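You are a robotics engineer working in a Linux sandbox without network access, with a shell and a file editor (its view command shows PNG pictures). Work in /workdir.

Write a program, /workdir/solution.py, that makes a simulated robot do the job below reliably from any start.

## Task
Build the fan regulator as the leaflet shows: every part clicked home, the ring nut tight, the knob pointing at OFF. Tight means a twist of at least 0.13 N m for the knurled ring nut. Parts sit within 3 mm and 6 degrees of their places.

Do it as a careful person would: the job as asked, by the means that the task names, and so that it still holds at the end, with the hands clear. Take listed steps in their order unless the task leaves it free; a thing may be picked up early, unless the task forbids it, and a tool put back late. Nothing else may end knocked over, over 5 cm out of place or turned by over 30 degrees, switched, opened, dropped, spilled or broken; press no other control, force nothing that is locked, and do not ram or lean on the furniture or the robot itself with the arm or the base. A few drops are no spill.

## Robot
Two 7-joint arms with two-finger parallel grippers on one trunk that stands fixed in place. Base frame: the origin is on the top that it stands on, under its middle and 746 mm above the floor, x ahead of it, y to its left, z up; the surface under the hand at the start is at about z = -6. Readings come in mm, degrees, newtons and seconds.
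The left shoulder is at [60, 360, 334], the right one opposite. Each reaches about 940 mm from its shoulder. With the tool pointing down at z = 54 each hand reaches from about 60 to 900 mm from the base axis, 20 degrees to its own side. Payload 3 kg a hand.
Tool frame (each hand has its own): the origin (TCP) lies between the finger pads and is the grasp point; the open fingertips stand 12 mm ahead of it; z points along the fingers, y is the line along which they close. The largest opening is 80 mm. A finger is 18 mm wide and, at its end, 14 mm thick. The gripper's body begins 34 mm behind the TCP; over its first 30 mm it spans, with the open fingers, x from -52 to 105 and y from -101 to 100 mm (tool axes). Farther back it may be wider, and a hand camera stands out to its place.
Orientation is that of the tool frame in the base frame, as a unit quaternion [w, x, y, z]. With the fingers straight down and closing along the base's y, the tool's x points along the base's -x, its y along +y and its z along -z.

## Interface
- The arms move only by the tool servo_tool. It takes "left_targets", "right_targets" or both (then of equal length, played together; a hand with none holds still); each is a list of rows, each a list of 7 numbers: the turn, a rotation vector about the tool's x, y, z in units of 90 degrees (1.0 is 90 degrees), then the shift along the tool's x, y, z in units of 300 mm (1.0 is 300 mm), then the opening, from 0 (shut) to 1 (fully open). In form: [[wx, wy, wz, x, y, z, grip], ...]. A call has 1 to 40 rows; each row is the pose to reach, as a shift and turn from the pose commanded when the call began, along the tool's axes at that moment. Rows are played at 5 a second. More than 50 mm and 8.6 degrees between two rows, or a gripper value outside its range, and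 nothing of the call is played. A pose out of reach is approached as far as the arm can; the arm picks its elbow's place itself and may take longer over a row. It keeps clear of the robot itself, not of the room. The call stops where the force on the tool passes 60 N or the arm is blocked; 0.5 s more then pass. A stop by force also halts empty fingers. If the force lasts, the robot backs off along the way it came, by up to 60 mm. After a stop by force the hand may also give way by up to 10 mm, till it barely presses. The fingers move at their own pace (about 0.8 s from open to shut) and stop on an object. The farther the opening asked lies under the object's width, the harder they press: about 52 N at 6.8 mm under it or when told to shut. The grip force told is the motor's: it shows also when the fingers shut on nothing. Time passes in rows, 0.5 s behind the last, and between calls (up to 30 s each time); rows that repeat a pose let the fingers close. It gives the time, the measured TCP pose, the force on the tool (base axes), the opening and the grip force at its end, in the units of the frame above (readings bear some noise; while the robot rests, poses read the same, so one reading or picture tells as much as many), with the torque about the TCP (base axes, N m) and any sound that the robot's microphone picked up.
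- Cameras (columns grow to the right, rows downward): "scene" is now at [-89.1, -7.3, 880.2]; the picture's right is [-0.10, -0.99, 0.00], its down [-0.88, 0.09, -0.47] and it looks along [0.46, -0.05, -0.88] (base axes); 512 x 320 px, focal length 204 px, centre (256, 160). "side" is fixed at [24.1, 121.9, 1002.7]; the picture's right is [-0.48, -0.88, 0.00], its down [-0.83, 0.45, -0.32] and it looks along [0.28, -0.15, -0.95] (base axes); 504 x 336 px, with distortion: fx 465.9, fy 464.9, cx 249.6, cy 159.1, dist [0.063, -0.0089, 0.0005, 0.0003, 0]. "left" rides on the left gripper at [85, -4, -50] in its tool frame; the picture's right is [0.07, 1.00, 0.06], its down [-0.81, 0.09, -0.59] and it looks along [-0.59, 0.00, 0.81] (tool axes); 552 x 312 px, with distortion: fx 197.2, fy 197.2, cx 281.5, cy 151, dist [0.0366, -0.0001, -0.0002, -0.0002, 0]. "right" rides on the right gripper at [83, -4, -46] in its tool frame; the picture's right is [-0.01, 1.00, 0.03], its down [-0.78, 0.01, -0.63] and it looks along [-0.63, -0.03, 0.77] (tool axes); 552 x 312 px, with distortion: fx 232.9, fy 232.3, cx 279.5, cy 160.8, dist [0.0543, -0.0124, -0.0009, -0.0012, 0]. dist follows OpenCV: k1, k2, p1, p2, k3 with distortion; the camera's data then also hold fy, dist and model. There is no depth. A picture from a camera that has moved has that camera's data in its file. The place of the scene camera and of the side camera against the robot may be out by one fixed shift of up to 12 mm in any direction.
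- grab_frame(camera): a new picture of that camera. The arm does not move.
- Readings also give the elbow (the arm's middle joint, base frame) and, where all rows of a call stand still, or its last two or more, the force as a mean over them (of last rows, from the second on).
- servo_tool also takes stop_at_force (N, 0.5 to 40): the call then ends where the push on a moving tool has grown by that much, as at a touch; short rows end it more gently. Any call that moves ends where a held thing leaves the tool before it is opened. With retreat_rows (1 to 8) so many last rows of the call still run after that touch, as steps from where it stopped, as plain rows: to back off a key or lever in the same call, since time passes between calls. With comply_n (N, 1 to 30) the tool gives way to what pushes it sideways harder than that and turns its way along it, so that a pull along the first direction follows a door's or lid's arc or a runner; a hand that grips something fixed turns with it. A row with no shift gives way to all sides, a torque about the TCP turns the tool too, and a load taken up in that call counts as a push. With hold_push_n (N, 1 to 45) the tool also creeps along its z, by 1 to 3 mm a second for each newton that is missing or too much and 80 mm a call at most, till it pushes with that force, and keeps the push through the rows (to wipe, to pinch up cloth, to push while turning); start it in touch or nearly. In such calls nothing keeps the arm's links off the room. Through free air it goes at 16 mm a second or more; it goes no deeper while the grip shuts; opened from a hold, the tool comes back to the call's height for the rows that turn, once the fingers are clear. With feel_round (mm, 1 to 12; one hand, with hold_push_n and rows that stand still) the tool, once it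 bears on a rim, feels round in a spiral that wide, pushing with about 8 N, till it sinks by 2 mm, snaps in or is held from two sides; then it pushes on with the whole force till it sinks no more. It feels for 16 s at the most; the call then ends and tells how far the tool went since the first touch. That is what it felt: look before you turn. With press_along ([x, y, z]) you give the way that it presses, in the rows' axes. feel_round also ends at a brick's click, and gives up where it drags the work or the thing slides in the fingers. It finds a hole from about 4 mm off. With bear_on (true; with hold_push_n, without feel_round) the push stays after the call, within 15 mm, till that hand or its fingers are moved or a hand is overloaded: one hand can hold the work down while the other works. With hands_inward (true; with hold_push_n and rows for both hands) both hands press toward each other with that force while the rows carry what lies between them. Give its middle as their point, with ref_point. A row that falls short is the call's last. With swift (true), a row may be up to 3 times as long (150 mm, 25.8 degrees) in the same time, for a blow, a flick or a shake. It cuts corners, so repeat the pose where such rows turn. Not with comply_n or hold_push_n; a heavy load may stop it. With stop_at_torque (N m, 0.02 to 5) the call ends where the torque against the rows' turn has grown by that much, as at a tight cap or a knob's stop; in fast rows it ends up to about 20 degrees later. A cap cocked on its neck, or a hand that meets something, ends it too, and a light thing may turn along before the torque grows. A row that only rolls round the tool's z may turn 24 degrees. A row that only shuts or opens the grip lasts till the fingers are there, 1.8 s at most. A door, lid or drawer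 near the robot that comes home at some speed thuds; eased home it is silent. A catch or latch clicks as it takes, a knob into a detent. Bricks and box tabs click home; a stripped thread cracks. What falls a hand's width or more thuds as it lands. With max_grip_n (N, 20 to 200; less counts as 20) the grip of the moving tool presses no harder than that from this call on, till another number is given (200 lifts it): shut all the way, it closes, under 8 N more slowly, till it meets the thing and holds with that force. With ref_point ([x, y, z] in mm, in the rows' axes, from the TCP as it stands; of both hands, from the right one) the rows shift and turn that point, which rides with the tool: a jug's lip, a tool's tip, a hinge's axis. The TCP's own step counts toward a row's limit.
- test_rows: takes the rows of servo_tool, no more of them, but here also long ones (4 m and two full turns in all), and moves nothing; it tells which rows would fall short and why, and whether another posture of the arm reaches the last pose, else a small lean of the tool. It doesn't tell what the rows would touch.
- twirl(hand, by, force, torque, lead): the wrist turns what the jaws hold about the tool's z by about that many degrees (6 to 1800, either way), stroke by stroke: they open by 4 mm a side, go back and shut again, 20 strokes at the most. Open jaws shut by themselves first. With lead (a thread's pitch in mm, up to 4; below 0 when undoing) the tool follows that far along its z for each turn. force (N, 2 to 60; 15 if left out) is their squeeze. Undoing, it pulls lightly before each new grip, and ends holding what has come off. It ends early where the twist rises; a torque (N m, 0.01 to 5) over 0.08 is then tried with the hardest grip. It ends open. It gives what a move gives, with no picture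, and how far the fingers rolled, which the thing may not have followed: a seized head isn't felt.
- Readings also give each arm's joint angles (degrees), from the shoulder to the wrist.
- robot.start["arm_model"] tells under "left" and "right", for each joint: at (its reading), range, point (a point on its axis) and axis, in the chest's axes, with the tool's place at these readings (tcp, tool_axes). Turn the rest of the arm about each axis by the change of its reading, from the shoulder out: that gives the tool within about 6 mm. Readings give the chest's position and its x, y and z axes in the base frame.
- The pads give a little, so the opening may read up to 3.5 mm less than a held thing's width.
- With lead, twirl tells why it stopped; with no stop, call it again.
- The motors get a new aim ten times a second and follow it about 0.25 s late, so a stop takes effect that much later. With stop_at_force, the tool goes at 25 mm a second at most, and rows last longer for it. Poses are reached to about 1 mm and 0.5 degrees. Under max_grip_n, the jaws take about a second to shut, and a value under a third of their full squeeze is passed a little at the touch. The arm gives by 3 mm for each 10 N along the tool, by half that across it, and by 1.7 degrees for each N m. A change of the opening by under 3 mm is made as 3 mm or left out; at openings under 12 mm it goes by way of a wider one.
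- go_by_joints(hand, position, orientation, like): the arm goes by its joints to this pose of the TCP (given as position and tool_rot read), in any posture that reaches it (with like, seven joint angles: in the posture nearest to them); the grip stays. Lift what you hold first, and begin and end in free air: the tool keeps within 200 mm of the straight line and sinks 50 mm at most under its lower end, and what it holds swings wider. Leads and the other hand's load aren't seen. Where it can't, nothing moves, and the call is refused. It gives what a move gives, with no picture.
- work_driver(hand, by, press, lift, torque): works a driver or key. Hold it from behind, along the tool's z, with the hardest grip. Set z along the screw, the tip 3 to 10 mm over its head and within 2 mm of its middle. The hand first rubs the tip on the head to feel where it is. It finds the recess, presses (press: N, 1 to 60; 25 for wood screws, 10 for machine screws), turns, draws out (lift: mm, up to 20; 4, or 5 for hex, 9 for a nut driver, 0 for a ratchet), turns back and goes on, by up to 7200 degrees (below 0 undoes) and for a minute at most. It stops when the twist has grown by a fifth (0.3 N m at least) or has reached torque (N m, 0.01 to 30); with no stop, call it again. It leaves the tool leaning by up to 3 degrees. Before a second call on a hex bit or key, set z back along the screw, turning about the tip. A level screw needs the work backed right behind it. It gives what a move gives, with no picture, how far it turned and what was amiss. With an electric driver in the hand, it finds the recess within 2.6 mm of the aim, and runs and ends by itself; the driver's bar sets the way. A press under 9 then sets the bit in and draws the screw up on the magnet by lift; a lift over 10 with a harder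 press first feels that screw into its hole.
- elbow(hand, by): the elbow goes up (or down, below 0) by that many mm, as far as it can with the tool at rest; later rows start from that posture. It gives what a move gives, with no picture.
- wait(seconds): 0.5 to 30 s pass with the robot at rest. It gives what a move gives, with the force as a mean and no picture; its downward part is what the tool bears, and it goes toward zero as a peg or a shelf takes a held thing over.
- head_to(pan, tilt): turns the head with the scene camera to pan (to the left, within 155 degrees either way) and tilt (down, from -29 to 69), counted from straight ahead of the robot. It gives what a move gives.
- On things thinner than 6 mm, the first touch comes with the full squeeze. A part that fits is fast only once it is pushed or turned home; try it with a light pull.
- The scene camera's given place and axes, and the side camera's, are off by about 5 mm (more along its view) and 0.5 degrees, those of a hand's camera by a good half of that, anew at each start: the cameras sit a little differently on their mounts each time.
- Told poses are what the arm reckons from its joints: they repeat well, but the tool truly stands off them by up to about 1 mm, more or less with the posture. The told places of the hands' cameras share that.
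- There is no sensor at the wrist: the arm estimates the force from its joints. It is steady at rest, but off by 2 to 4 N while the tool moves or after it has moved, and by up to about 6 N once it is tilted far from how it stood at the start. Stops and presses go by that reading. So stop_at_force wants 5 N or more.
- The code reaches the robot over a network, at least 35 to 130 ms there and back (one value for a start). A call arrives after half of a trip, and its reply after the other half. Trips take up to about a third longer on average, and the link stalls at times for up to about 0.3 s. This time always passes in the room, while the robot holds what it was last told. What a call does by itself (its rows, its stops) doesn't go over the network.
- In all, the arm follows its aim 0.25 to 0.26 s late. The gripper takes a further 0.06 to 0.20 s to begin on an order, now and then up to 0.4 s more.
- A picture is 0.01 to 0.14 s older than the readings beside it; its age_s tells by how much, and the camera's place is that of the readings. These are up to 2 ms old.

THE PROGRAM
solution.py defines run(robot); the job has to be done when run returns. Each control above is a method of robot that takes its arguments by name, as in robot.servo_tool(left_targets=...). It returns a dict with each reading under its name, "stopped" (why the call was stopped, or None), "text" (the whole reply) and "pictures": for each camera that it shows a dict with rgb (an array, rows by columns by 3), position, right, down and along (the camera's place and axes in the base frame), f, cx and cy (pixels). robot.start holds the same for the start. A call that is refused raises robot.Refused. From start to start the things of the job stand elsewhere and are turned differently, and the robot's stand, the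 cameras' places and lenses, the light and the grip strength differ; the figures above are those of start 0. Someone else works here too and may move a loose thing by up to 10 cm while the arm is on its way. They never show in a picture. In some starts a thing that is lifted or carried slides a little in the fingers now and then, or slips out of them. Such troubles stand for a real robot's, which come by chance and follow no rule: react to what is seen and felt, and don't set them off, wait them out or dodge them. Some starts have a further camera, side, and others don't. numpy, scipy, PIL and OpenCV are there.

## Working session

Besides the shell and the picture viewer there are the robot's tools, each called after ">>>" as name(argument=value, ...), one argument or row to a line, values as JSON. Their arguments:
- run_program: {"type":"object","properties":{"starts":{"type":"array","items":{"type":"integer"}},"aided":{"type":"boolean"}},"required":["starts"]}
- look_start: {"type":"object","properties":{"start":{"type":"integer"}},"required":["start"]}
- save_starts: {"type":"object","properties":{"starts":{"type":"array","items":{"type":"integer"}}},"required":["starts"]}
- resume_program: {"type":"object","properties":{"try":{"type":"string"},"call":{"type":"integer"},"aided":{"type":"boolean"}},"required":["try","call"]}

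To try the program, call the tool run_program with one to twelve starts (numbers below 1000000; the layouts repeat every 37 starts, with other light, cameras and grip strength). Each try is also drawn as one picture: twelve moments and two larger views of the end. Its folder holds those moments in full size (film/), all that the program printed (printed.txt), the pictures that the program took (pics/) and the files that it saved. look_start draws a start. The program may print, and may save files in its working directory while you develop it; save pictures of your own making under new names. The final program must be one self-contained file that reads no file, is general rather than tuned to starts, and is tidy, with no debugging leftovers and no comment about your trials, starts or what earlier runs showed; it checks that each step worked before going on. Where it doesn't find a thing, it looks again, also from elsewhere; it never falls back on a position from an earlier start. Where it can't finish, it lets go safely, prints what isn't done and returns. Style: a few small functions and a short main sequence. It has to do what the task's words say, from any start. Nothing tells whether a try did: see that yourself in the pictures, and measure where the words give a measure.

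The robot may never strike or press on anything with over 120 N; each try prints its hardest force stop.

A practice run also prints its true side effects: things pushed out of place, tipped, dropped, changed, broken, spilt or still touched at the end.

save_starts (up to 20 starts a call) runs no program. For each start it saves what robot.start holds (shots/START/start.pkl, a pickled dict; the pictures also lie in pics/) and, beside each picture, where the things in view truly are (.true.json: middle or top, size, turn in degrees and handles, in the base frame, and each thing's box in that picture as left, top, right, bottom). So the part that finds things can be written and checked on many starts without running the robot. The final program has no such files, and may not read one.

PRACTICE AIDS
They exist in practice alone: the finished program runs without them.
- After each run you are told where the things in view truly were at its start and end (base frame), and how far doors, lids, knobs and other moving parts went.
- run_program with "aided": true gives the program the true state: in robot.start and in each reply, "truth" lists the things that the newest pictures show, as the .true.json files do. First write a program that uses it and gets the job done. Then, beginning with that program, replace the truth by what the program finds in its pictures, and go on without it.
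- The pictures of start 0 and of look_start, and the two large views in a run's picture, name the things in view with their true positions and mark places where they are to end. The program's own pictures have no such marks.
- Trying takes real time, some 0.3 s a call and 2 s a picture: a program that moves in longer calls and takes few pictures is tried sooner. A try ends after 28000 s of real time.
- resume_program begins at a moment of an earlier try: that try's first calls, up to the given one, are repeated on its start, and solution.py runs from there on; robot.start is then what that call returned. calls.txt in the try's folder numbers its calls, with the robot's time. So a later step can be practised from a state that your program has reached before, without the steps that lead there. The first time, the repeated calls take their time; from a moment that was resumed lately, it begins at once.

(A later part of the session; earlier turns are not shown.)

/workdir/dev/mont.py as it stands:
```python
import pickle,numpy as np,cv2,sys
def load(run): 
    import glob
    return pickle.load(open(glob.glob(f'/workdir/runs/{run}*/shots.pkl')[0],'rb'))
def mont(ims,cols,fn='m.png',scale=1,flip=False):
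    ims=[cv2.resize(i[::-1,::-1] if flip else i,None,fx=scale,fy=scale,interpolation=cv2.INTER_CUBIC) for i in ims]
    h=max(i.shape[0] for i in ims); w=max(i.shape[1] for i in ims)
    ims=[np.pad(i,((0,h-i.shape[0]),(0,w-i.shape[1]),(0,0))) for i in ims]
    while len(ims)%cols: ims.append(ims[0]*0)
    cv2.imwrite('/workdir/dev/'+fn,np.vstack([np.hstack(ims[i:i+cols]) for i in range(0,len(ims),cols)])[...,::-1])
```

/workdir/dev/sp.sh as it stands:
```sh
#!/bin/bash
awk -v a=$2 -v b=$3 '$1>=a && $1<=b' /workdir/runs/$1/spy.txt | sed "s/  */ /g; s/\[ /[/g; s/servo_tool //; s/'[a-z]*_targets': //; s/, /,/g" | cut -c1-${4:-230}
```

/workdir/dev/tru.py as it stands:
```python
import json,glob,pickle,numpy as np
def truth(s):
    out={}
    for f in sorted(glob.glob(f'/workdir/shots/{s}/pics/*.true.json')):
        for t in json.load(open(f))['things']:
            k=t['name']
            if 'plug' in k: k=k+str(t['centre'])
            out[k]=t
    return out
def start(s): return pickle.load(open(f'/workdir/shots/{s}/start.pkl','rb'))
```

```bash
cd /workdir/runs; for d in 023_start{3,7,9,10,11,12,13}; do echo == $d; awk '/^ring nut/{f=1} f' $d/log.txt | grep -v -E " short | stock" | sed 's/  */ /g; s/\[ /[/g' | cut -c1-170; done; ls 023_start10; cat 023_start10/printed.txt
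```

```text
== 023_start3
ring nut t1427 call 927
 locate ['l150', 'l152'] q0.94 a0.96 err [1. -0.2 0.2] tilt 0/0 yaw -61
 picked left tilt 0->-0 cost -7.5 FINAL w 21.2/22.9 t1486 call 961
 load 153 q0.60/0.61 [-0.01 0.02 0. ] [0. 0.1 0. ] err [-0. 1. 0.6] tilt 0/0 yaw -72
 host 1 q0.97/0.97 [0. 0.1] [0.]
 touch [-0. -0.2 7.8] [1.4 -0.5 -1.3] 154 err [0.3 0.7 -8. ] tilt 0/0 yaw 164
 twirl 900.0 65.7 [1.9 -2.3 -3.2] 49.0 155 [[352.0, 38.0, 56.0], -79.0, 0, [52.0, 60.0]]
 twirl 861.0 t rose to the torque asked for 61.4 [1.9 -0.4 -2.4] 35.9 156 [[352.0, 38.0, 52.0], 121.0, 0, [49.0, 56.0]]
 twirl 2.0 t rose to the torque asked for 61.3 [4.4 -0.7 -1.8] 26.9 157 [[352.0, 38.0, 52.0], 122.0, 0, [49.0, 56.0]]
 host 3 q0.84/0.84 [-0.8 -0.2] [0.4]
 inspect 158 q0.63/0.63 [-0. -0.2 0.8] [0.1 0.1 4.8] err [0.4 0.4 0.8] tilt 0/0 yaw 147
 FITTED seated
knob t1645 call 988
 locate ['l161', 'l163'] q0.49 a0.99 err [1.1 0.9 0.2] tilt 34/32
 picked left tilt 0->-25 cost -3.7 w 27.4/28.9 t1673 call 1006
 locate ['l164', 'l166'] q0.53 a0.94 err [1.3 0.1 0.3] tilt 3/0 yaw -1
 picked left tilt 0->3 cost -7.6 FINAL w 27.2/29.1 t1717 call 1032
 load 167 q0.37/0.68 [-0.75 0.02 1.85] [0. 4.4 -0.9] err [0.6 -0.3 -0.3] tilt 4/3 yaw -1
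 host 1 q0.98/0.98 [-0.4 0. ] [0.]
 touch [0.4 -0. 0.7] [3.4 -1.1 -0.2] 168 err [1.4 0.5 -1.3] tilt 0/1 yaw -1
 press 74.7/5 74.2/19 73.5/25 snap
 host 3 q0.81/0.81 [0.1 -0.4] [-0.]
 inspect 169 q0.48/0.48 [0.1 -0. -0.4] [-0. 0. -0.8] snap err [0.7 0.2 -0.7] tilt 0/0 yaw -1
 FITTED seated
real 1709 cpu 124 pics 172
== 023_start7
ring nut t1300 call 828
 locate ['l140', 'l142'] q0.55 a0.99 err [-0.3 -0.8 0.4] tilt 51/50
 picked left tilt 0->39 cost 0.4 w 19.4/21.9 t1346 call 856
 locate ['l143', 'l145'] q0.47 a0.90 err [0.1 0.7 -0.2] tilt 91/90
 picked left tilt 50->-25 cost -2.7 w 19.1/21.8 t1386 call 877
 locate ['l146', 'l148'] q0.87 a0.96 err [0.4 0.4 -1.3] tilt 0/180 yaw 64
 picked left tilt 0->-0 cost -7.5 FINAL w 19.1/21.9 t1424 call 901
 load 149 q0.39/0.51 [0.01 -0. 1.35] [0. -0.1 -0. ] err [0.2 -0.5 -1.6] tilt 0/179 yaw 69
 host 1 q0.95/0.95 [-0.1 0.5] [0.]
 touch [-0.2 0.3 9. ] [-2.5 0.6 -0.1] 150 err [-0. -0.4 -10.7] tilt 0/180 yaw -116
 twirl 900.0 67.5 [-2.4 -0.3 -1.8] 43.6 151 [[371.0, 60.0, 57.0], -157.0, 180, [54.0, 61.0]]
 twirl 900.0 64.3 [-1.5 -0.4 -1.1] 46.0 152 [[372.0, 60.0, 54.0], 23.0, 180, [50.0, 57.0]]
 twirl 729.0 t rose to the torque asked for 62.1 [-1.7 -0.1 -2. ] 41.5 153 [[372.0, 60.0, 51.0], -11.0, 180, [47.0, 54.0]]
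 twirl 2.0 t rose to the torque asked for 62.0 [-1.3 -0.9 -2.6] 36.1 154 [[371.0, 60.0, 51.0], -11.0, 180, [47.0, 54.0]]
 host 3 q0.89/0.89 [-0.6 0.8] [-0.7]
 inspect 155 q0.90/0.89 [0.1 0. -1. ] [0.3 0.1 3.5] err [0.4 0.4 -1.7] tilt 0/180 yaw -80
 FITTED seated
knob t1628 call 933
 locate ['l158', 'l160'] q0.49 a0.86 err [0.3 0.6 -0.2] tilt 0/0 yaw 0
 picked left tilt 0->0 cost -7.6 FINAL w 26.2/27.9 t1658 call 952
 load 161 q0.70/0.70 [-0.43 -0.03 0.18] [-0.1 2.1 -0. ] err [-0.4 0.3 -0.1] tilt 2/0 yaw -1
 host 1 q0.93/0.93 [0.2 -0.3] [-0.1]
 touch [1.2 0.9 11.4] [-3.3 0.3 -1.2] 162 err [-0.7 1.3 -11.6] tilt 0/2 yaw -1
 touch [0.2 -0. 1.5] [-2.6 -0.5 0.8] 163 err [-0.7 0.3 -1.6] tilt 0/2 yaw -0
 press 71.8/5 68.6/32 67.2/30 snap
 host 3 q0.85/0.85 [0.6 -0.7] [0.7]
 inspect 164 q0.49/0.49 [0.1 0. -0.4] [-0. 0. -1.2] snap err [0.1 -0.4 0. ] tilt 0/0 yaw -1
 FITTED seated
real 1759 cpu 113 pics 167
== 023_start9
ring nut t1250 call 790
 locate ['l135', 'l137'] q0.91 a0.96 err [-0.6 -0.1 -0.2] tilt 0/0 yaw -106
 picked left tilt 0->-0 cost -7.5 FINAL w 19.8/22.7 t1274 call 807
 load 138 q0.61/0.61 [-0.02 -0.03 -0.5 ] [-0. 0.1 0. ] err [-0.5 0.5 -0. ] tilt 0/1 yaw -115
 host 1 q0.97/0.97 [-0.4 0.2] [0.1]
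 touch [-0.5 0.1 10.1] [0.5 0.8 -0.5] 139 err [-0.6 -0.7 -10.1] tilt 0/0 yaw 104
 twirl 900.0 69.0 [-0.1 1.4 -1.6] 44.8 140 [[361.0, 90.0, 57.0], -20.0, 0, [53.0, 61.0]]
 twirl 900.0 65.1 [0.5 -0.9 -1. ] 45.5 141 [[360.0, 90.0, 53.0], 159.0, 0, [50.0, 57.0]]
 twirl 472.0 t rose to the torque asked for 64.8 [0.1 -0.5 -2.3] 22.6 142 [[361.0, 90.0, 52.0], 58.0, 0, [48.0, 55.0]]
 twirl 2.0 t rose to the torque asked for 64.8 [1. -1.2 -0.6] 23.1 143 [[361.0, 90.0, 52.0], 58.0, 0, [48.0, 55.0]]
 host 3 q0.86/0.86 [-0.9 0.9] [-0.7]
 inspect 144 q0.59/0.60 [0.1 0. 0.7] [0. -0.2 1.4] err [-0.4 -0.8 -0.4] tilt 0/0 yaw -151
 FITTED seated
knob t1477 call 840
 locate ['l147', 'l149'] q0.45 a0.93 err [0.2 -0.7 -0.8] tilt 4/0 yaw -1
 picked left tilt 3->3 cost -7.6 FINAL w 27.7/28.9 t1505 call 854
 load 150 q0.42/0.42 [0.01 -0.05 0.28] [-0.1 -0.3 -1.5] err [-0.9 -0. 0.2] tilt 0/4 yaw 2
 host 1 q0.94/0.94 [-0.4 0.1] [-0.]
 touch [-0.1 0.2 2.1] [-0.3 0.2 -1.1] 151 err [-0.5 -0.8 -1.4] tilt 0/3 yaw 0
 press 73.5/4 70.2/38 69.2/42 snap
 host 3 q0.86/0.86 [0.7 -0.9] [0.6]
 inspect 152 q0.47/0.47 [-0. 0.1 -0.3] [-0. 0. -1.2] snap err [-0.8 -0.7 -0.7] tilt 0/0 yaw -0
 FITTED seated
real 1557 cpu 102 pics 155
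== 023_start10
ring nut t1167 call 748
 locate ['l136', 'l138'] q0.64 a0.99 err [0.1 0.2 0.7] tilt 0/0 yaw -44
 picked left tilt 32->32 cost -2.9 w 20.6/23.3 t1218 call 788
 locate ['l139', 'l141'] q0.87 a0.97 err [0. -0.1 0.4] tilt 0/0 yaw -120
 picked left tilt 0->-0 cost -7.6 FINAL w 20.6/23.3 t1265 call 813
 load 142 q0.72/0.72 [0. 0. 0.05] [-0. -0. -0.] err [-0.3 -0.6 -0.7] tilt 0/0 yaw -120
 host 1 q0.95/0.95 [-0.3 -0.1] [0.]
 touch [0.1 0.5 10.1] [-0.5 1.1 3.4] 143 err [-0.6 0.3 -10.1] tilt 0/0 yaw -16
 twirl 900.0 69.5 [1. 1.2 -0.5] 45.7 144 [[331.0, 6.0, 58.0], 111.0, 0, [54.0, 62.0]]
 twirl 696.0 f its thread and is still held 68.5 [0.2 -0.5 3.6] 37.0 pop 145 [[330.0, 6.0, 56.0], 131.0, 1, [52.0, 60.0]]
 twirl 707.0 t rose to the torque asked for 66.7 [1.6 0.5 -0.2] 29.6 pop 146 [[332.0, 6.0, 54.0], 151.0, 0, [50.0, 57.0]]
 twirl 3.0 t rose to the torque asked for 66.7 [1. 1.4 -0.8] 30.5 pop 147 [[331.0, 6.0, 54.0], 152.0, 0, [50.0, 57.0]]
 host 3 q0.84/0.84 [-0.4 -0.4] [-0.4]
 inspect 148 q0.61/0.61 [-0.1 -0.3 1.9] [-0.8 -0. -2.2] pop err [0. -0.3 -0.1] tilt 1/0 yaw 121
 FITTED seated
knob t1470 call 848
 locate ['l151', 'l153'] q0.47 a0.62 err [-0.6 -0.3 -0.3] tilt 0/0 yaw 0
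 picked left tilt 0->-0 cost -7.6 FINAL w 27.5/29.6 t1493 call 863
 load 154 q0.61/0.61 [-0.34 -0. 0.86] [0. 1.7 0.4] err [0.4 -0.2 -0. ] tilt 2/0 yaw 0
 host 1 q0.96/0.96 [0. 0.4] [-0.]
 touch [0.1 0.8 2.1] [0.3 0.2 3.6] 155 err [-1. -0.1 -2.1] tilt 0/2 yaw 1
 press 75.2/7 74.8/12 73.5/17 snap
 host 3 q0.77/0.77 [0.2 0.1] [-0.]
 inspect 156 q0.48/0.48 [-0.3 0.2 0.7] [-0. -0. -1.5] snap err [-0. 0.2 -0.3] tilt 0/0 yaw -1
 FITTED seated
real 1546 cpu 108 pics 159
== 023_start11
ring nut t1232 call 785
 locate ['l136', 'l138'] q0.90 a0.98 err [0.3 -0. -0.4] tilt 0/0 yaw -75
 picked left tilt 0->0 cost -7.6 FINAL w 21.4/23.2 t1266 call 803
 load 139 q0.57/0.57 [-0.01 0.05 -0.35] [0. 0.1 0. ] err [-1.2 0.4 -0.1] tilt 0/0 yaw -75
 host 1 q0.96/0.96 [-0.3 0.2] [0.]
 touch [0.1 -0.5 9.3] [-1.3 -1.1 2. ] 140 err [0.2 0.1 -8.9] tilt 0/0 yaw 177
 twirl 900.0 70.4 [-0.7 -1. 1. ] 44.8 141 [[347.0, 16.0, 61.0], -95.0, 0, [57.0, 64.0]]
 twirl 900.0 66.9 [-1.2 -1.1 0.5] 43.3 142 [[347.0, 16.0, 57.0], 84.0, 0, [53.0, 61.0]]
 twirl 196.0 t rose to the torque asked for 66.4 [-0.5 -1. 0.9] 25.9 143 [[347.0, 16.0, 56.0], -106.0, 0, [52.0, 60.0]]
 twirl 1.0 t rose to the torque asked for 66.3 [-0.7 -1.8 1.8] 27.1 144 [[348.0, 16.0, 56.0], -107.0, 0, [52.0, 60.0]]
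 host 3 q0.89/0.89 [-0.9 -0.1] [-0.6]
 inspect 145 q0.60/0.61 [0. -0. 0.7] [0.2 -0.1 2.3] err [-0.6 0. -0.2] tilt 0/0 yaw 11
 FITTED seated
knob t1445 call 833
 locate ['l148', 'l150'] q0.56 a0.96 err [-0.6 0.1 -0.5] tilt 3/0 yaw -1
 picked left tilt 0->-3 cost -7.6 FINAL w 27.9/29.5 t1468 call 848
 load 151 q0.59/0.59 [0.12 0.07 1.15] [0.1 -1.3 1.6] err [-0.4 0.9 -1.3] tilt 2/4 yaw -3
 host 1 q0.92/0.92 [0.5 -0.2] [-0.]
 touch [0.4 -0.1 1.3] [-0.2 0.2 2.3] 152 err [-0.6 1.1 -1.9] tilt 0/2 yaw -2
 press 77.8/7 77.4/14 76.3/18 snap
 host 3 q0.91/0.91 [0.3 0. ] [0.2]
 inspect 153 q0.54/0.54 [0.1 0. -0.6] [-0. 0. 1.9] snap err [-0.2 0.1 -0.5] tilt 0/0 yaw -0
 FITTED seated
real 1529 cpu 111 pics 156
== 023_start12
ring nut t1137 call 685
 locate ['l116', 'l118'] q0.88 a0.97 err [-0.4 0.6 -0.5] tilt 0/0 yaw -60
 picked left tilt 0->-0 cost -7.6 FINAL w 20.0/23.0 t1180 call 711
 load 119 q0.66/0.66 [0. -0.01 -0.01] [-0. -0. -0.] err [-0.4 0.7 -0.5] tilt 0/0 yaw -64
 host 1 q0.94/0.94 [-0.2 0.5] [0.]
 touch [0.5 -0.1 10.8] [-0.6 0.7 4. ] 120 err [-0.4 0.6 -11.5] tilt 0/0 yaw 20
 twirl 900.0 66.8 [-0.8 0.7 1. ] 44.9 121 [[345.0, 9.0, 56.0], 61.0, 0, [53.0, 60.0]]
 twirl 900.0 63.7 [-1.2 0.5 2.7] 43.6 122 [[344.0, 9.0, 53.0], -119.0, 0, [49.0, 56.0]]
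 twirl 709.0 t rose to the torque asked for 60.3 [-1.5 0.7 1.7] 28.4 123 [[345.0, 9.0, 50.0], -101.0, 0, [46.0, 53.0]]
 twirl 1.0 t rose to the torque asked for 60.2 [-1.2 -0.8 2.9] 29.1 124 [[345.0, 9.0, 50.0], -101.0, 0, [46.0, 53.0]]
 host 3 q0.79/0.79 [0. 0.8] [-1.2]
 inspect 125 q0.55/0.55 [0.3 0. 1. ] [1.3 0.3 1.5] err [-0.2 0.5 -0.5] tilt 1/0 yaw -1
 FITTED seated
knob t1390 call 740
 locate ['l128', 'l130'] q0.54 a0.97 err [-0.5 1. -0.4] tilt 33/30
 picked left tilt 0->33 cost -3.6 w 27.4/29.2 t1424 call 760
 put down [0.2 0.67 1.39] [-2.4 -2. 4.2] 27.4
 locate ['l131', 'l133'] q0.48 a0.92 err [-0. 0.5 -0.7] tilt 4/0 yaw -4
 picked left tilt 0->4 cost -7.6 FINAL w 27.6/29.2 t1466 call 784
 load 134 q0.43/0.68 [-0.93 -0.01 1.64] [0. 5.2 -2.3] err [-0. -0.2 -0.8] tilt 5/4 yaw -2
 host 1 q0.92/0.92 [0.1 0.2] [0.]
 touch [0.5 0.7 0.9] [-2. -0.4 4.1] 135 err [-0.4 0.4 -1.6] tilt 0/1 yaw -3
 press 71.7/9 71.1/36 69.8/39 snap
 host 3 q0.78/0.78 [0.4 -0.6] [0.7]
 inspect 136 q0.46/0.47 [-0. 0.1 -0.7] [-0. 0. 0.8] snap err [-0. 1. -1.3] tilt 0/0 yaw -1
 FITTED seated
real 1523 cpu 91 pics 139
== 023_start13
ring nut t1142 call 757
 locate ['l123', 'l125'] q0.69 a0.97 err [-1.2 -0.7 -0.5] tilt 0/0 yaw -71
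 picked left tilt 0->-0 cost -7.5 FINAL w 18.9/21.9 t1189 call 785
 load 126 q0.67/0.67 [-0.01 -0.01 0.39] [0. 0.1 0. ] err [-0.6 0.1 -0.2] tilt 0/0 yaw -70
 host 1 q0.96/0.96 [-0.3 0.2] [0.1]
 touch [0.4 -0.3 7.9] [2.6 -0.4 1.1] 127 err [0.2 0. -8.4] tilt 0/0 yaw 34
 twirl 900.0 67.2 [0.1 0. 0.4] 50.1 128 [[325.0, 24.0, 57.0], 61.0, 0, [54.0, 61.0]]
 twirl 900.0 64.0 [1.4 -0.4 1.8] 45.6 129 [[325.0, 24.0, 54.0], -120.0, 0, [50.0, 57.0]]
 twirl 138.0 t rose to the torque asked for 63.0 [-0.1 -0.2 1.6] 12.5 130 [[326.0, 24.0, 53.0], 109.0, 0, [50.0, 57.0]]
 twirl 2.0 t rose to the torque asked for 63.1 [0.1 -1.2 1.9] 13.5 131 [[326.0, 24.0, 53.0], 109.0, 0, [50.0, 57.0]]
 host 3 q0.81/0.81 [-0.7 -0.8] [-0.6]
 inspect 132 q0.56/0.56 [-0.1 -0. 0.8] [-0.2 0.5 -0.6] err [-0.6 -0.8 0.4] tilt 1/0 yaw 167
 FITTED seated
knob t1365 call 818
 locate ['l135', 'l137'] q0.40 a0.94 err [-0.3 -0.1 -1. ] tilt 5/0 yaw -4
 picked left tilt 0->-5 cost -7.6 FINAL w 26.2/27.8 t1394 call 838
 load 138 q0.27/0.57 [0.11 0. 1.99] [0. -1.5 0.4] err [-0.6 -0.5 -1.2] tilt 1/5 yaw -4
 host 1 q0.90/0.90 [0.4 -0.6] [-0.1]
 touch [0.3 -0.2 0.8] [-0.8 0.7 2.7] 139 err [-0.5 0.2 -1.3] tilt 0/4 yaw -5
 press 75.8/6 75.8/6 74.4/10 snap
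 host 3 q0.83/0.83 [0.1 -0.8] [0.1]
 inspect 140 q0.46/0.46 [-0.1 0.1 -0.5] [-0. 0. 3.5] snap err [-0.5 -0.5 -0.8] tilt 0/0 yaw -0
 NOT FITTED UNSEATED
 locate ['l143', 'l145'] q0.40 a0.36 err [-0.5 -0.5 -0.7] tilt 4/0 yaw 0
 picked left tilt 0->-4 cost -7.6 FINAL w 26.2/27.8 t1442 call 877
 press snap
 host 3 q0.81/0.81 [-0.6 -0.2] [0.5]
 inspect 146 q0.45/0.45 [-0. -0. -0.5] [-0. 0. 0.9] snap err [-0. -0.8 -0.9] tilt 0/0 yaw 1
 FITTED seated
real 1486 cpu 96 pics 149
calls.txt
film
film.png
log.txt
pics
printed.txt
shots.pkl
solution.py
spy.txt
Looking again: the part can't be carried there.
```

```bash
cd /workdir/dev; ./sp.sh 023_start10 813 848 330; grep -n "twirl" /workdir/runs/023_start10/calls.txt | cut -c1-400
```

```text
813 t1265 l {1} [229.8,-4.3,19.2] [0.6,-0.5,1.6] [0.05,-0.08,-0.03] 20.6 61.7 [65,21,0,153,2,6,77] 
814 t1266 l {4} [230.0,-4.1,75.4] [-0.8,1.8,-0.6] [-0.23,-0.15,0.01] 20.6 61.7 [66,10,-1,155,2,15,78] 
816 t1270 l {14} [331.6,7.0,94.4] [1.6,0.6,1.2] [-0.14,0.04,-0.02] 20.6 62.1 [56,11,-3,148,1,21,-1] 
818 t1271 l {1,'stop_at_force': 8} [330.7,6.0,89.8] [0.9,0.6,2.3] [-0.05,-0.04,0.09] 20.6 62.0 [56,12,-3,148,1,21,-1] 
819 t1272 l {1} [330.8,5.9,89.8] [0.8,0.4,2.3] [-0.06,-0.05,0.08] 20.6 62.0 [56,12,-3,148,1,20,-1] 
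820 t1272 l {1} [330.9,5.9,89.7] [0.4,0.6,2.4] [-0.06,-0.2,0.03] 20.6 62.0 [55,12,-2,148,2,21,-2] 
821 t1273 l {1} [331.5,6.7,89.3] [0.8,1.0,2.1] [-0.2,-0.02,-0.02] 20.6 61.5 [56,12,-3,148,1,20,-1] 
822 t1276 l {15,'stop_at_force': 6} [331.7,6.5,71.8] [-0.5,1.1,3.4] [-0.03,-0.15,-0.09] 20.6 62.1 [55,15,-2,147,2,18,-2] stopped in row 10 (left hand): the force on the tool changed by as much as was asked; the commanded pose now lies on the row's line,as far along as the tool got {'stopped in row 10 (left hand)': "the force on 
824 t1328 twirl l {'by': 900,'force': 30,'torque': 0.25,'lead': np.float64(1.4794040468973753)} [329.9,6.5,69.5] [1.0,1.2,-0.5] [-0.22,0.04,-0.03] 33.0 0.2 [0,24,46,144,-45,25,-148] {'fingers rolled': 900.0,'strokes': 6}
826 t1329 elbow l {'by': 150} [329.9,6.8,68.8] [0.4,0.3,-0.7] [0.02,0.0,0.05] 33.0 0.0 [28,17,21,147,-20,18,-165] 
827 t1378 twirl l {'by': 900,'force': 30,'torque': 0.25,'lead': np.float64(1.4794040468973753)} [330.2,5.4,68.5] [0.2,-0.5,3.6] [0.01,-0.14,-0.06] 20.6 26.8 [10,20,37,145,-37,21,-130] it has come off its thread and is still held {'heard': 'pop','fingers rolled': 696.0,'strokes': 5}
829 t1379 elbow l {'by': 150} [330.3,5.2,68.4] [-0.4,-0.8,4.9] [0.08,-0.05,0.03] 20.3 60.5 [22,18,26,146,-27,19,-137] 
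830 t1436 twirl l {'by': 900,'force': 30,'torque': 0.25,'lead': np.float64(1.4794040468973753)} [329.9,6.5,66.7] [1.6,0.5,-0.2] [-0.06,0.05,-0.08] 32.6 0.1 [18,19,30,146,-29,20,-70] the twist at the wrist rose to the torque asked for {'fingers rolled': 707.0,'strokes': 6}
832 t1449 twirl l {'by': 900,'force': 30,'torque': 0.25,'lead': np.float64(1.4794040468973753)} [329.9,6.5,66.7] [1.0,1.4,-0.8] [-0.16,0.08,0.07] 33.3 0.2 [17,19,30,146,-31,20,-75] the twist at the wrist rose to the torque asked for {'fingers rolled': 3.0,'strokes': 2}
834 t1450 l {1} [329.9,6.5,66.7] [0.9,1.5,-1.0] [-0.19,0.07,0.06] 42.2 0.1 [17,19,30,146,-31,20,-75] 
835 t1451 l {2} [329.6,6.9,93.7] [1.0,-0.4,-0.9] [0.12,0.01,0.02] 42.2 0.0 [13,14,36,147,-23,23,-80] 
837 t1452 elbow l {'by': 150} [329.6,6.8,93.5] [0.9,-0.4,-0.7] [0.13,0.01,0.01] 42.2 0.0 [13,14,36,147,-24,23,-80] 
838 t1454 l {7} [326.2,-7.8,116.5] [1.6,0.2,-0.8] [-0.02,0.18,0.01] 80.0 0.1 [16,10,36,146,-14,26,-56] 
841 t1456 elbow l {'by': 150} [326.2,-7.8,116.4] [1.6,0.3,-0.9] [-0.03,0.17,0.02] 80.0 0.0 [16,10,36,146,-14,26,-56] 
842 t1460 l {22} [346.1,8.4,116.0] [-0.7,1.1,1.2] [-0.23,-0.13,0.02] 80.0 0.1 [30,9,19,147,-7,25,56] 
845 t1466 l {24} [327.3,10.2,115.9] [0.6,1.5,1.3] [-0.15,0.07,0.01] 80.0 0.2 [13,9,37,149,-12,25,-78] 
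846 t1467 elbow l {'by': 150} [327.4,10.2,116.0] [0.7,1.5,1.3] [-0.15,0.06,0.01] 80.0 0.1 [13,8,37,149,-12,25,-78] 
847 t1470 l {13} [317.1,12.1,116.1] [0.3,0.9,1.9] [-0.13,0.01,0.07] 80.0 0.0 [3,9,48,150,-16,25,-145] 
824:824 1327.8 s twirl
827:827 1378.2 s twirl
830:830 1436.4 s twirl
832:832 1448.7 s twirl
```

```bash
cd /workdir/dev; cat > t1.py <<'E'
from util import *
import sys
for run,ids in [('023_start10',range(141,151)),('023_start11',range(140,147))]:
  S=load(run)
  for i in ids:
    print(i,[(t['name'][-6:],t['centre'],t['yaw'],t['tilt'],t['foot_top_z']) for t in S[i]['truth'] if t['name'] in ('regulator cover','rotary switch','knurled ring nut','dial plate','regulator base')])
print(S[146]['truth'][:30])
E
python t1.py | sed 's/\.0//g' | cut -c1-900
```

```text
141 [(' plate', [331, 6, 46], -84, 0, [44, 48]), ('switch', [332, 6, 45], -84, 0, [20, 70]), (' cover', [332, 6, 31], -84, 0, [14, 48]), ('ng nut', [230, -4, 9], -1, 0, [6, 13]), ('r base', [332, 6, 16], -84, 0, [6, 25])]
142 [(' plate', [331, 6, 46], -84, 0, [44, 48]), ('switch', [332, 6, 45], -84, 0, [20, 70]), (' cover', [332, 6, 31], -84, 0, [14, 48]), ('ng nut', [332, 7, 85], -67, 0, [81, 88]), ('r base', [332, 6, 16], -84, 0, [6, 25])]
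143 [(' plate', [332, 6, 46], -85, 0, [44, 48]), ('switch', [332, 6, 45], -85, 0, [20, 70]), (' cover', [332, 6, 31], -84, 0, [14, 48]), ('ng nut', [332, 6, 62], -68, 0, [58, 66]), ('r base', [332, 6, 16], -84, 0, [6, 25])]
144 [(' plate', [330, 6, 46], -85, 0, [44, 48]), ('switch', [331, 6, 45], -84, 0, [20, 70]), (' cover', [331, 6, 31], -84, 0, [14, 48]), ('ng nut', [331, 6, 58], 111, 0, [54, 62]), ('r base', [331, 6, 16], -84, 0, [6, 25])]
145 [(' plate', [330, 6, 46], -85, 0, [44, 48]), ('switch', [330, 6, 46], -84, 1, [20, 72]), (' cover', [331, 6, 31], -84, 0, [14, 48]), ('ng nut', [330, 6, 56], 131, 1, [52, 60]), ('r base', [331, 6, 15], -84, 0, [6, 25])]
146 [(' plate', [331, 6, 46], -85, 0, [44, 48]), ('switch', [332, 6, 46], -85, 0, [21, 71]), (' cover', [331, 6, 31], -85, 0, [14, 48]), ('ng nut', [332, 6, 54], 151, 0, [50, 57]), ('r base', [331, 6, 16], -85, 0, [6, 25])]
147 [(' plate', [331, 6, 46], -84, 0, [44, 48]), ('switch', [331, 6, 46], -84, 0, [21, 71]), (' cover', [331, 6, 31], -84, 0, [14, 48]), ('ng nut', [331, 6, 54], 152, 0, [50, 57]), ('r base', [331, 6, 16], -85, 0, [6, 25])]
148 [(' plate', [331, 6, 46], -84, 0, [44, 48]), ('switch', [331, 6, 46], -84, 0, [21, 71]), (' cover', [331, 6, 31], -84, 0, [14, 48]), ('ng nut', [331, 6, 54], 152, 0, [50, 57]), ('r base', [331, 6, 16], -85, 0, [6, 25])]
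149 [(' plate', [331, 6, 46], -84, 0, [44, 48]), ('switch', [331, 6, 46], -84, 0, [21, 71]), (' cover', [331, 6, 31], -84, 0, [14, 48]), ('ng nut', [331, 6, 54], 152, 0, [50, 57]), ('r base', [331, 6, 16], -85, 0, [6, 25])]
150 [(' plate', [331, 6, 46], -84, 0, [44, 48]), ('switch', [331, 6, 46], -84, 0, [21, 71]), (' cover', [331, 6, 31], -84, 0, [14, 48]), ('ng nut', [331, 6, 54], 152, 0, [50, 57]), ('r base', [331, 6, 16], -85, 0, [6, 25])]
140 [(' plate', [349, 15, 50], -98, 0, [48, 52]), ('switch', [348, 16, 49], -98, 0, [24, 74]), (' cover', [348, 16, 35], -98, 0, [18, 52]), ('ng nut', [348, 16, 64], 85, 0, [61, 68]), ('r base', [348, 16, 19], -98, 0, [10, 29])]
141 [(' plate', [348, 16, 50], -98, 0, [48, 52]), ('switch', [347, 16, 49], -98, 0, [24, 74]), (' cover', [347, 16, 35], -98, 0, [18, 52]), ('ng nut', [347, 16, 61], -95, 0, [57, 64]), ('r base', [347, 16, 19], -98, 0, [10, 29])]
142 [(' plate', [347, 16, 50], -98, 0, [48, 52]), ('switch', [347, 16, 49], -98, 0, [24, 74]), (' cover', [347, 16, 35], -98, 0, [18, 52]), ('ng nut', [347, 16, 57], 84, 0, [53, 61]), ('r base', [347, 16, 19], -98, 0, [10, 29])]
143 [(' plate', [347, 16, 50], -98, 0, [48, 52]), ('switch', [347, 16, 49], -98, 0, [24, 74]), (' cover', [347, 16, 35], -98, 0, [18, 52]), ('ng nut', [347, 16, 56], -106, 0, [52, 60]), ('r base', [347, 16, 19], -98, 0, [10, 29])]
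144 [(' plate', [347, 16, 50], -99, 0, [48, 52]), ('switch', [348, 16, 49], -98, 0, [24, 74]), (' cover', [348, 16, 35], -98, 0, [18, 52]), ('ng nut', [348, 16, 56], -107, 0, [52, 60]), ('r base', [348, 16, 19], -98, 0, [10, 29])]
145 [(' plate', [347, 16, 50], -99, 0, [48, 52]), ('switch', [348, 16, 49], -98, 0, [24, 74]), (' cover', [348, 16, 35], -98, 0, [18, 52]), ('ng nut', [348, 16, 56], -107, 0, [52, 60]), ('r base', [348, 16, 19], -98, 0, [10, 29])]
146 [(' plate', [347, 16, 50], -99, 0, [48, 52]), ('switch', [348, 16, 49], -98, 0, [24, 74]), (' cover', [348, 16, 35], -98, 0, [18, 52]), ('ng nut', [348, 16, 56], -107, 0, [52, 60]), ('r base', [348, 16, 19], -98, 0, [10, 29])]
[{'name': 'dial plate', 'centre': [347, 16, 50], 'size': [53, 53, 4], 'yaw': -99, 'tilt': 0, 'foot_top_z': [48, 52]}, {'name': 'circuit board', 'centre': [348, 16, 24], 'size': [114, 47, 6], 'yaw': -99, 'tilt': 0, 'foot_top_z': [22, 27]}, {'name': 'rotary switch', 'centre': [348, 16, 49], 'size': [26, 30, 50], 'yaw': -98, 'tilt': 0, 'foot_top_z': [24, 74]}, {'name': 'large capacitor', 'centre': [351, 42, 33], 'size': [12, 27, 19], 'yaw': 81, 'tilt': 0, 'foot_top_z': [24, 42]}, {'name': 'medium capacitor', 'centre': [354, 60, 32], 'size': [10, 22, 17], 'yaw': -98, 'tilt': 0, 'foot_top_z': [24, 40]}, {'name': 'small capacitor', 'centre': [344, -8, 31], 'size': [8, 18, 15], 'yaw': 82, 'tilt': 0, 'foot_top_z': [24, 38]}, {'name': 'ceramic resistor', 'centre': [342, -20, 31], 'size': [9, 32, 16], 'yaw': 81, 'tilt': 0, 'foot_top_z': [24, 39]}, {'name': 'terminal block', 'centre': [340, -33, 31
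```

```bash
cd /workdir/dev; cat w1.py w2.py; python - <<'E'
import tru as TR, numpy as np
s=TR.start(6); print(s['arm_model']['right'])
for n in range(37):
    b=TR.truth(n)['regulator base']; y=np.radians(b['yaw']); ex=np.array([np.cos(y),np.sin(y)])
    s=TR.start(n)
    print(n,b['centre'],b['yaw'],'right shoulder x_nest %.0f'%((np.array([60,-360])-b['centre'][:2])@ex),'left %.0f'%((np.array([60,360])-b['centre'][:2])@ex), np.round(s['right_position']),np.round(s['right_joint angles']),np.round(s['left_position']))
E
grep -n -E "stopped|blocked" /workdir/runs/023_start6/spy.txt | grep -v "as was asked" | cut -c1-300 | head
```

```text
from util import *
import tru as TR
M=module('a_core.py')
rows=[]
for n in range(37):
    T=TR.truth(n); b=T['regulator base']; rows.append((b['centre'][1],n,b['centre'][0],b['yaw']))
rows.sort(); print([(n,int(y)) for y,n,x,a in rows])
ims=[]
for y,n,x,a in rows[:4]+rows[-8:]:
    p=TR.start(n)['pictures']['scene']; arm=A(mount=np.eye(4),width=0); v=M.View(p,M.camera_pose(p),arm)
    im=gam(rect(v,M.shift(350,0,-6)@M.turn(-90*M.Z),2200,1100,4),0.8).copy()
    for yy in (-800,-700,-600,-500,500,600,700,800): cv2.line(im,(int(275-yy/4),0),(int(275-yy/4),275),(255,0,255) if abs(yy)==600 else (0,255,255),1)
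    cv2.putText(im,f'{n} y{y}',(230,14),0,0.5,(255,255,0)); ims.append(im)
mont(ims,3)
from util import *
import tru as TR,os
M=module('a_core.py')
for n in sorted(map(int,os.listdir('/workdir/shots'))):
    s=TR.start(n)
    if n in (0,37,1,38,3,40,6,18,27,28,17,20): print(n,*[np.round(s[k+j]).astype(int).tolist() for k in ('right','left') for j in ('_position','_joint angles')])
r=types.SimpleNamespace(start=TR.start(18)); a=M.Arm(r,'right',[])
for q in ([0,-32,0,100,0,112,0],[10,-5,0,65,0,120,10],[10,-10,0,70,0,120,10],[10,-10,0,60,0,130,10],[0,-15,0,75,0,120,0]): print(q,a.forward(q)[0][:3])
print(TR.start(18)['arm_model']['right']['range'])
{'at': [28.73, 27.63, 4.6, 90.57, -2.42, 61.9, 33.85], 'range': [[-164.0, 164.0], [-99.0, 99.0], [-164.0, 164.0], [6.0, 174.0], [-164.0, 164.0], [-33.0, 179.0], [-209.0, 119.0]], 'point': [[60.0, -360.0, 0.0], [60.0, -360.0, 0.0], [188.5, -289.6, 280.0], [249.2, -248.8, 241.9], [564.4, -40.8, 133.7], [564.4, -40.8, 133.7], [637.4, 8.3, 26.7]], 'axis': [[0.0, 0.0, 1.0], [-0.4806, 0.8769, 0.0], [0.4066, 0.2229, 0.886], [-0.5414, 0.8399, 0.0372], [0.7318, 0.4926, -0.471], [-0.5584, 0.8296, -0.0001], [0.0, -0.0001, -1.0]], 'slides': [False, False, False, False, False, False, False], 'tcp': [637.4, 8.3, -73.3], 'tool_axes': [[-1.0, -0.0016, 0.0], [-0.0016, 1.0, -0.0001], [0.0, -0.0001, -1.0]]}
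0 [352.0, -7.0, 14.0] -84.0 right shoulder x_nest 321 left -396 [ 418. -302.  278.] [  4. -29.   5. 156.   3.  53.   7.] [581. 178. 273.]
1 [358.0, -90.0, 18.0] -83.0 right shoulder x_nest 232 left -483 [ 477. -346.  331.] [  1. -23.   1. 142.   0.  60.   2.] [567. 106. 258.]
2 [341.0, 69.0, 17.0] -88.0 right shoulder x_nest 419 left -301 [ 600. -260.  247.] [  6.   6.   4. 124.  -1.  50.  11.] [515. 119. 308.]
3 [352.0, 38.0, 16.0] -96.0 right shoulder x_nest 426 left -290 [ 566. -385.  322.] [ -3.  -6.   0. 128.   0.  59.  -3.] [546. 203. 279.]
4 [333.0, 40.0, 14.0] -101.0 right shoulder x_nest 445 left -262 [ 558. -262.  327.] [  7.  -6.   4. 127.   0.  60.  11.] [532. 183. 318.]
5 [358.0, -4.0, 16.0] -98.0 right shoulder x_nest 394 left -319 [ 560. -375.  314.] [ -0.  -7.  -1. 130.  -0.  57.  -2.] [580.  74. 250.]
6 [309.0, 181.0, 15.0] -89.0 right shoulder x_nest 537 left -183 [638.   8. 261.] [29. 28.  5. 91. -2. 62. 34.] [448. 432. 352.]
7 [371.0, 60.0, 16.0] -94.0 right shoulder x_nest 441 left -278 [ 595. -146.  315.] [ 17.   6.   5. 114.  -1.  60.  22.] [597. 280. 306.]
8 [328.0, 22.0, 12.0] -102.0 right shoulder x_nest 429 left -275 [ 485. -280.  300.] [  6. -18.   5. 143.   2.  55.   9.] [543. 136. 251.]
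9 [361.0, 89.0, 16.0] -94.0 right shoulder x_nest 469 left -249 [ 595. -343.  305.] [  1.  -0.   0. 123.   0.  57.   2.] [574. 186. 331.]
10 [332.0, 5.0, 16.0] -84.0 right shoulder x_nest 335 left -381 [ 518. -373.  256.] [ -3. -10.   1. 142.   0.  48.  -2.] [575.  74. 249.]
11 [347.0, 16.0, 19.0] -98.0 right shoulder x_nest 412 left -301 [ 462. -282.  303.] [  5. -22.   6. 146.   2.  56.   9.] [502. 164. 304.]
12 [345.0, 9.0, 13.0] -103.0 right shoulder x_nest 424 left -278 [ 520. -320.  338.] [  1. -15.   4. 134.   1.  61.   4.] [617. 176. 243.]
13 [326.0, 23.0, 19.0] -83.0 right shoulder x_nest 348 left -367 [ 504. -248.  248.] [ -2.  -9.  17. 142.   4.  47.  12.] [587. 225. 352.]
14 [331.0, 73.0, 15.0] -94.0 right shoulder x_nest 451 left -267 [ 633. -250.  343.] [  6.   6.   5. 110.  -1.  65.  11.] [555. 289. 304.]
15 [364.0, -14.0, 14.0] -101.0 right shoulder x_nest 398 left -309 [ 519. -295.  267.] [  5.  -9.   3. 140.   1.  50.   8.] [603. 166. 299.]
16 [340.0, 62.0, 17.0] -99.0 right shoulder x_nest 461 left -251 [ 460. -359.  338.] [ -0. -26.   0. 145.   0.  62.  -0.] [669. 164. 282.]
17 [339.0, 168.0, 14.0] -80.0 right shoulder x_nest 472 left -238 [ 537. -260.  304.] [  6.  -8.   6. 133.   1.  56.  11.] [468. 261. 334.]
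18 [380.0, 122.0, 18.0] -102.0 right shoulder x_nest 538 left -166 [ 524. -176.  264.] [-17.  -4.  38. 133.   4.  50.  19.] [480. 288. 281.]
19 [358.0, 22.0, 14.0] -85.0 right shoulder x_nest 355 left -363 [ 534. -400.  290.] [ -6.  -9.   1. 136.   0.  53.  -5.] [549. 160. 314.]
20 [323.0, 142.0, 19.0] -84.0 right shoulder x_nest 472 left -244 [ 610. -173.  325.] [ 14.   6.   5. 112.  -1.  62.  19.] [587. 226. 322.]
21 [370.0, 102.0, 18.0] -98.0 right shoulder x_nest 501 left -212 [ 464. -403.  334.] [ -7. -25.   0. 144.   0.  61.  -6.] [549. 123. 328.]
22 [363.0, -40.0, 19.0] -89.0 right shoulder x_nest 315 left -405 [ 466. -341.  266.] [  2. -19.   1. 150.   0.  50.   2.] [545. 130. 296.]
23 [345.0, 33.0, 16.0] -83.0 right shoulder x_nest 355 left -359 [ 475. -217.  288.] [ 64. -22. -44. 142. -18.  55.  33.] [616. 259. 302.]
24 [338.0, 10.0, 13.0] -101.0 right shoulder x_nest 416 left -291 [ 587. -344.  292.] [  2.  -1.   0. 126.   0.  55.   2.] [544. 149. 300.]
25 [337.0, 12.0, 20.0] -89.0 right shoulder x_nest 367 left -353 [ 518. -428.  256.] [-10.  -9.   2. 141.   0.  48.  -9.] [580. 102. 311.]
26 [350.0, -43.0, 19.0] -102.0 right shoulder x_nest 370 left -334 [ 430. -439.  277.] [-14. -26.   2. 154.   1.  52. -13.] [514. -10. 330.]
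27 [354.0, 162.0, 17.0] -88.0 right shoulder x_nest 511 left -208 [644.  20. 301.] [30. 28.  4. 84. -2. 68. 34.] [396. 478. 262.]
28 [354.0, 165.0, 20.0] -85.0 right shoulder x_nest 497 left -220 [ 609. -212.  348.] [ 11.   3.   4. 113.  -0.  64.  15.] [570. 374. 342.]
29 [306.0, 63.0, 15.0] -87.0 right shoulder x_nest 410 left -309 [ 431. -350.  282.] [ -0. -28.   2. 154.   1.  53.   1.] [584.  30. 329.]
30 [335.0, 36.0, 16.0] -80.0 right shoulder x_nest 342 left -367 [ 500. -328.  244.] [  0. -11.   4. 145.   1.  46.   3.] [557. 216. 245.]
31 [342.0, -23.0, 16.0] -76.0 right shoulder x_nest 259 left -440 [ 500. -447.  244.] [-13. -10.   1. 144.   0.  46. -12.] [556.  67. 336.]
32 [330.0, -77.0, 18.0] -103.0 right shoulder x_nest 336 left -365 [ 379. -554.  256.] [-35. -25.   4. 156.   2.  49. -33.] [622. -33. 333.]
33 [342.0, 5.0, 16.0] -94.0 right shoulder x_nest 384 left -334 [ 439. -317.  338.] [  2. -30.   4. 147.   2.  63.   4.] [558.  52. 347.]
34 [370.0, 103.0, 20.0] -93.0 right shoulder x_nest 479 left -240 [ 651. -123.  319.] [19. 16.  4. 99. -1. 65. 22.] [501. 364. 261.]
35 [364.0, -8.0, 14.0] -96.0 right shoulder x_nest 382 left -334 [ 468. -254.  338.] [  5. -22.   9. 141.   4.  61.  11.] [572. 194. 326.]
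36 [346.0, 28.0, 14.0] -85.0 right shoulder x_nest 362 left -356 [ 479. -266.  296.] [  7. -18.   6. 144.   2.  54.  11.] [562. 229. 336.]
58:119 t192 servo_tool r {'right_targets': 24} [502.7, -219.6, 547.4] [-0.5, 1.3, 1.2] [-0.18, -0.08, -0.14] 80.0 0.0 [70, -22, -40, 103, -16, 94, 30] stopped in row 22 (right hand): the arm was blocked (forearm on something outside); the commanded pose is now the measured one {'the right forearm le
224:398 t641 servo_tool r {'right_targets': 13} [495.6, -239.0, 570.2] [-1.3, 0.8, 0.1] [-0.13, -0.17, -0.17] 79.9 0.0 [64, -22, -37, 101, -14, 97, 27] stopped in row 8 (right hand): the arm was blocked (forearm on something outside); the commanded pose is now the measured one {'the right forearm le
450:767 t1196 servo_tool r {'right_targets': 3} [390.8, -347.1, 644.0] [-0.5, 1.3, -0.8] [-0.22, -0.17, -0.16] 80.0 0.0 [32, -33, -17, 101, -10, 111, 10] stopped in row 3 (right hand): the arm was blocked (forearm on something outside); the commanded pose is now the measured one {'the right forearm 
```

>>> look_start(
  start=18,
)

```text
t: 0.0
left_position: [480.3, 287.7, 280.6]
left_tool_rot: [0.0, 0.0, 1.0, 0.0]
left_contact_force: [0.0, 0.0, 0.0]
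left_moment: [0.0, 0.0, 0.0]
left_width: 79.9
left_grip_force: 0.0
left_joint angles: [6.2, -17.2, 3.5, 145.3, 1.3, 51.8, 8.7]
left_elbow: [44.9, 356.9, 660.1]
right_position: [523.6, -176.5, 263.6]
right_tool_rot: [0.0, 0.0, 1.0, 0.0]
right_contact_force: [0.0, 0.0, 0.0]
right_moment: [0.0, 0.0, 0.0]
right_width: 79.9
right_grip_force: 0.0
right_joint angles: [-16.9, -4.3, 38.3, 133.4, 3.5, 50.1, 19.1]
right_elbow: [114.0, -323.1, 654.1]
chest position: [-0.1, 0.0, 334.0]
chest axes: [[1.0, -0.0001, 0.0], [0.0001, 1.0, 0.0], [0.0, 0.0, 1.0]]
head pan, tilt: [3.5, 64.5]
pictures: runs/025_start18/pics/000_scene.png, runs/025_start18/pics/000_right.png, runs/025_start18/pics/000_left.png, runs/025_start18/pics/000_side.png
```

```bash
cd /workdir/dev; python - <<'E'
import cv2,numpy as np
a=cv2.imread('/workdir/shots/18/pics/000_scene.png'); b=cv2.imread('/workdir/shots/6/pics/000_scene.png'); c=cv2.imread('/workdir/shots/1/pics/000_scene.png'); d=cv2.imread('/workdir/shots/31/pics/000_scene.png')
im=np.vstack([np.hstack([a,b]),np.hstack([c,d])]); cv2.imwrite('m.png',cv2.resize(im,None,fx=1.6,fy=1.6,interpolation=cv2.INTER_CUBIC))
E
```

```text
(no output)
```

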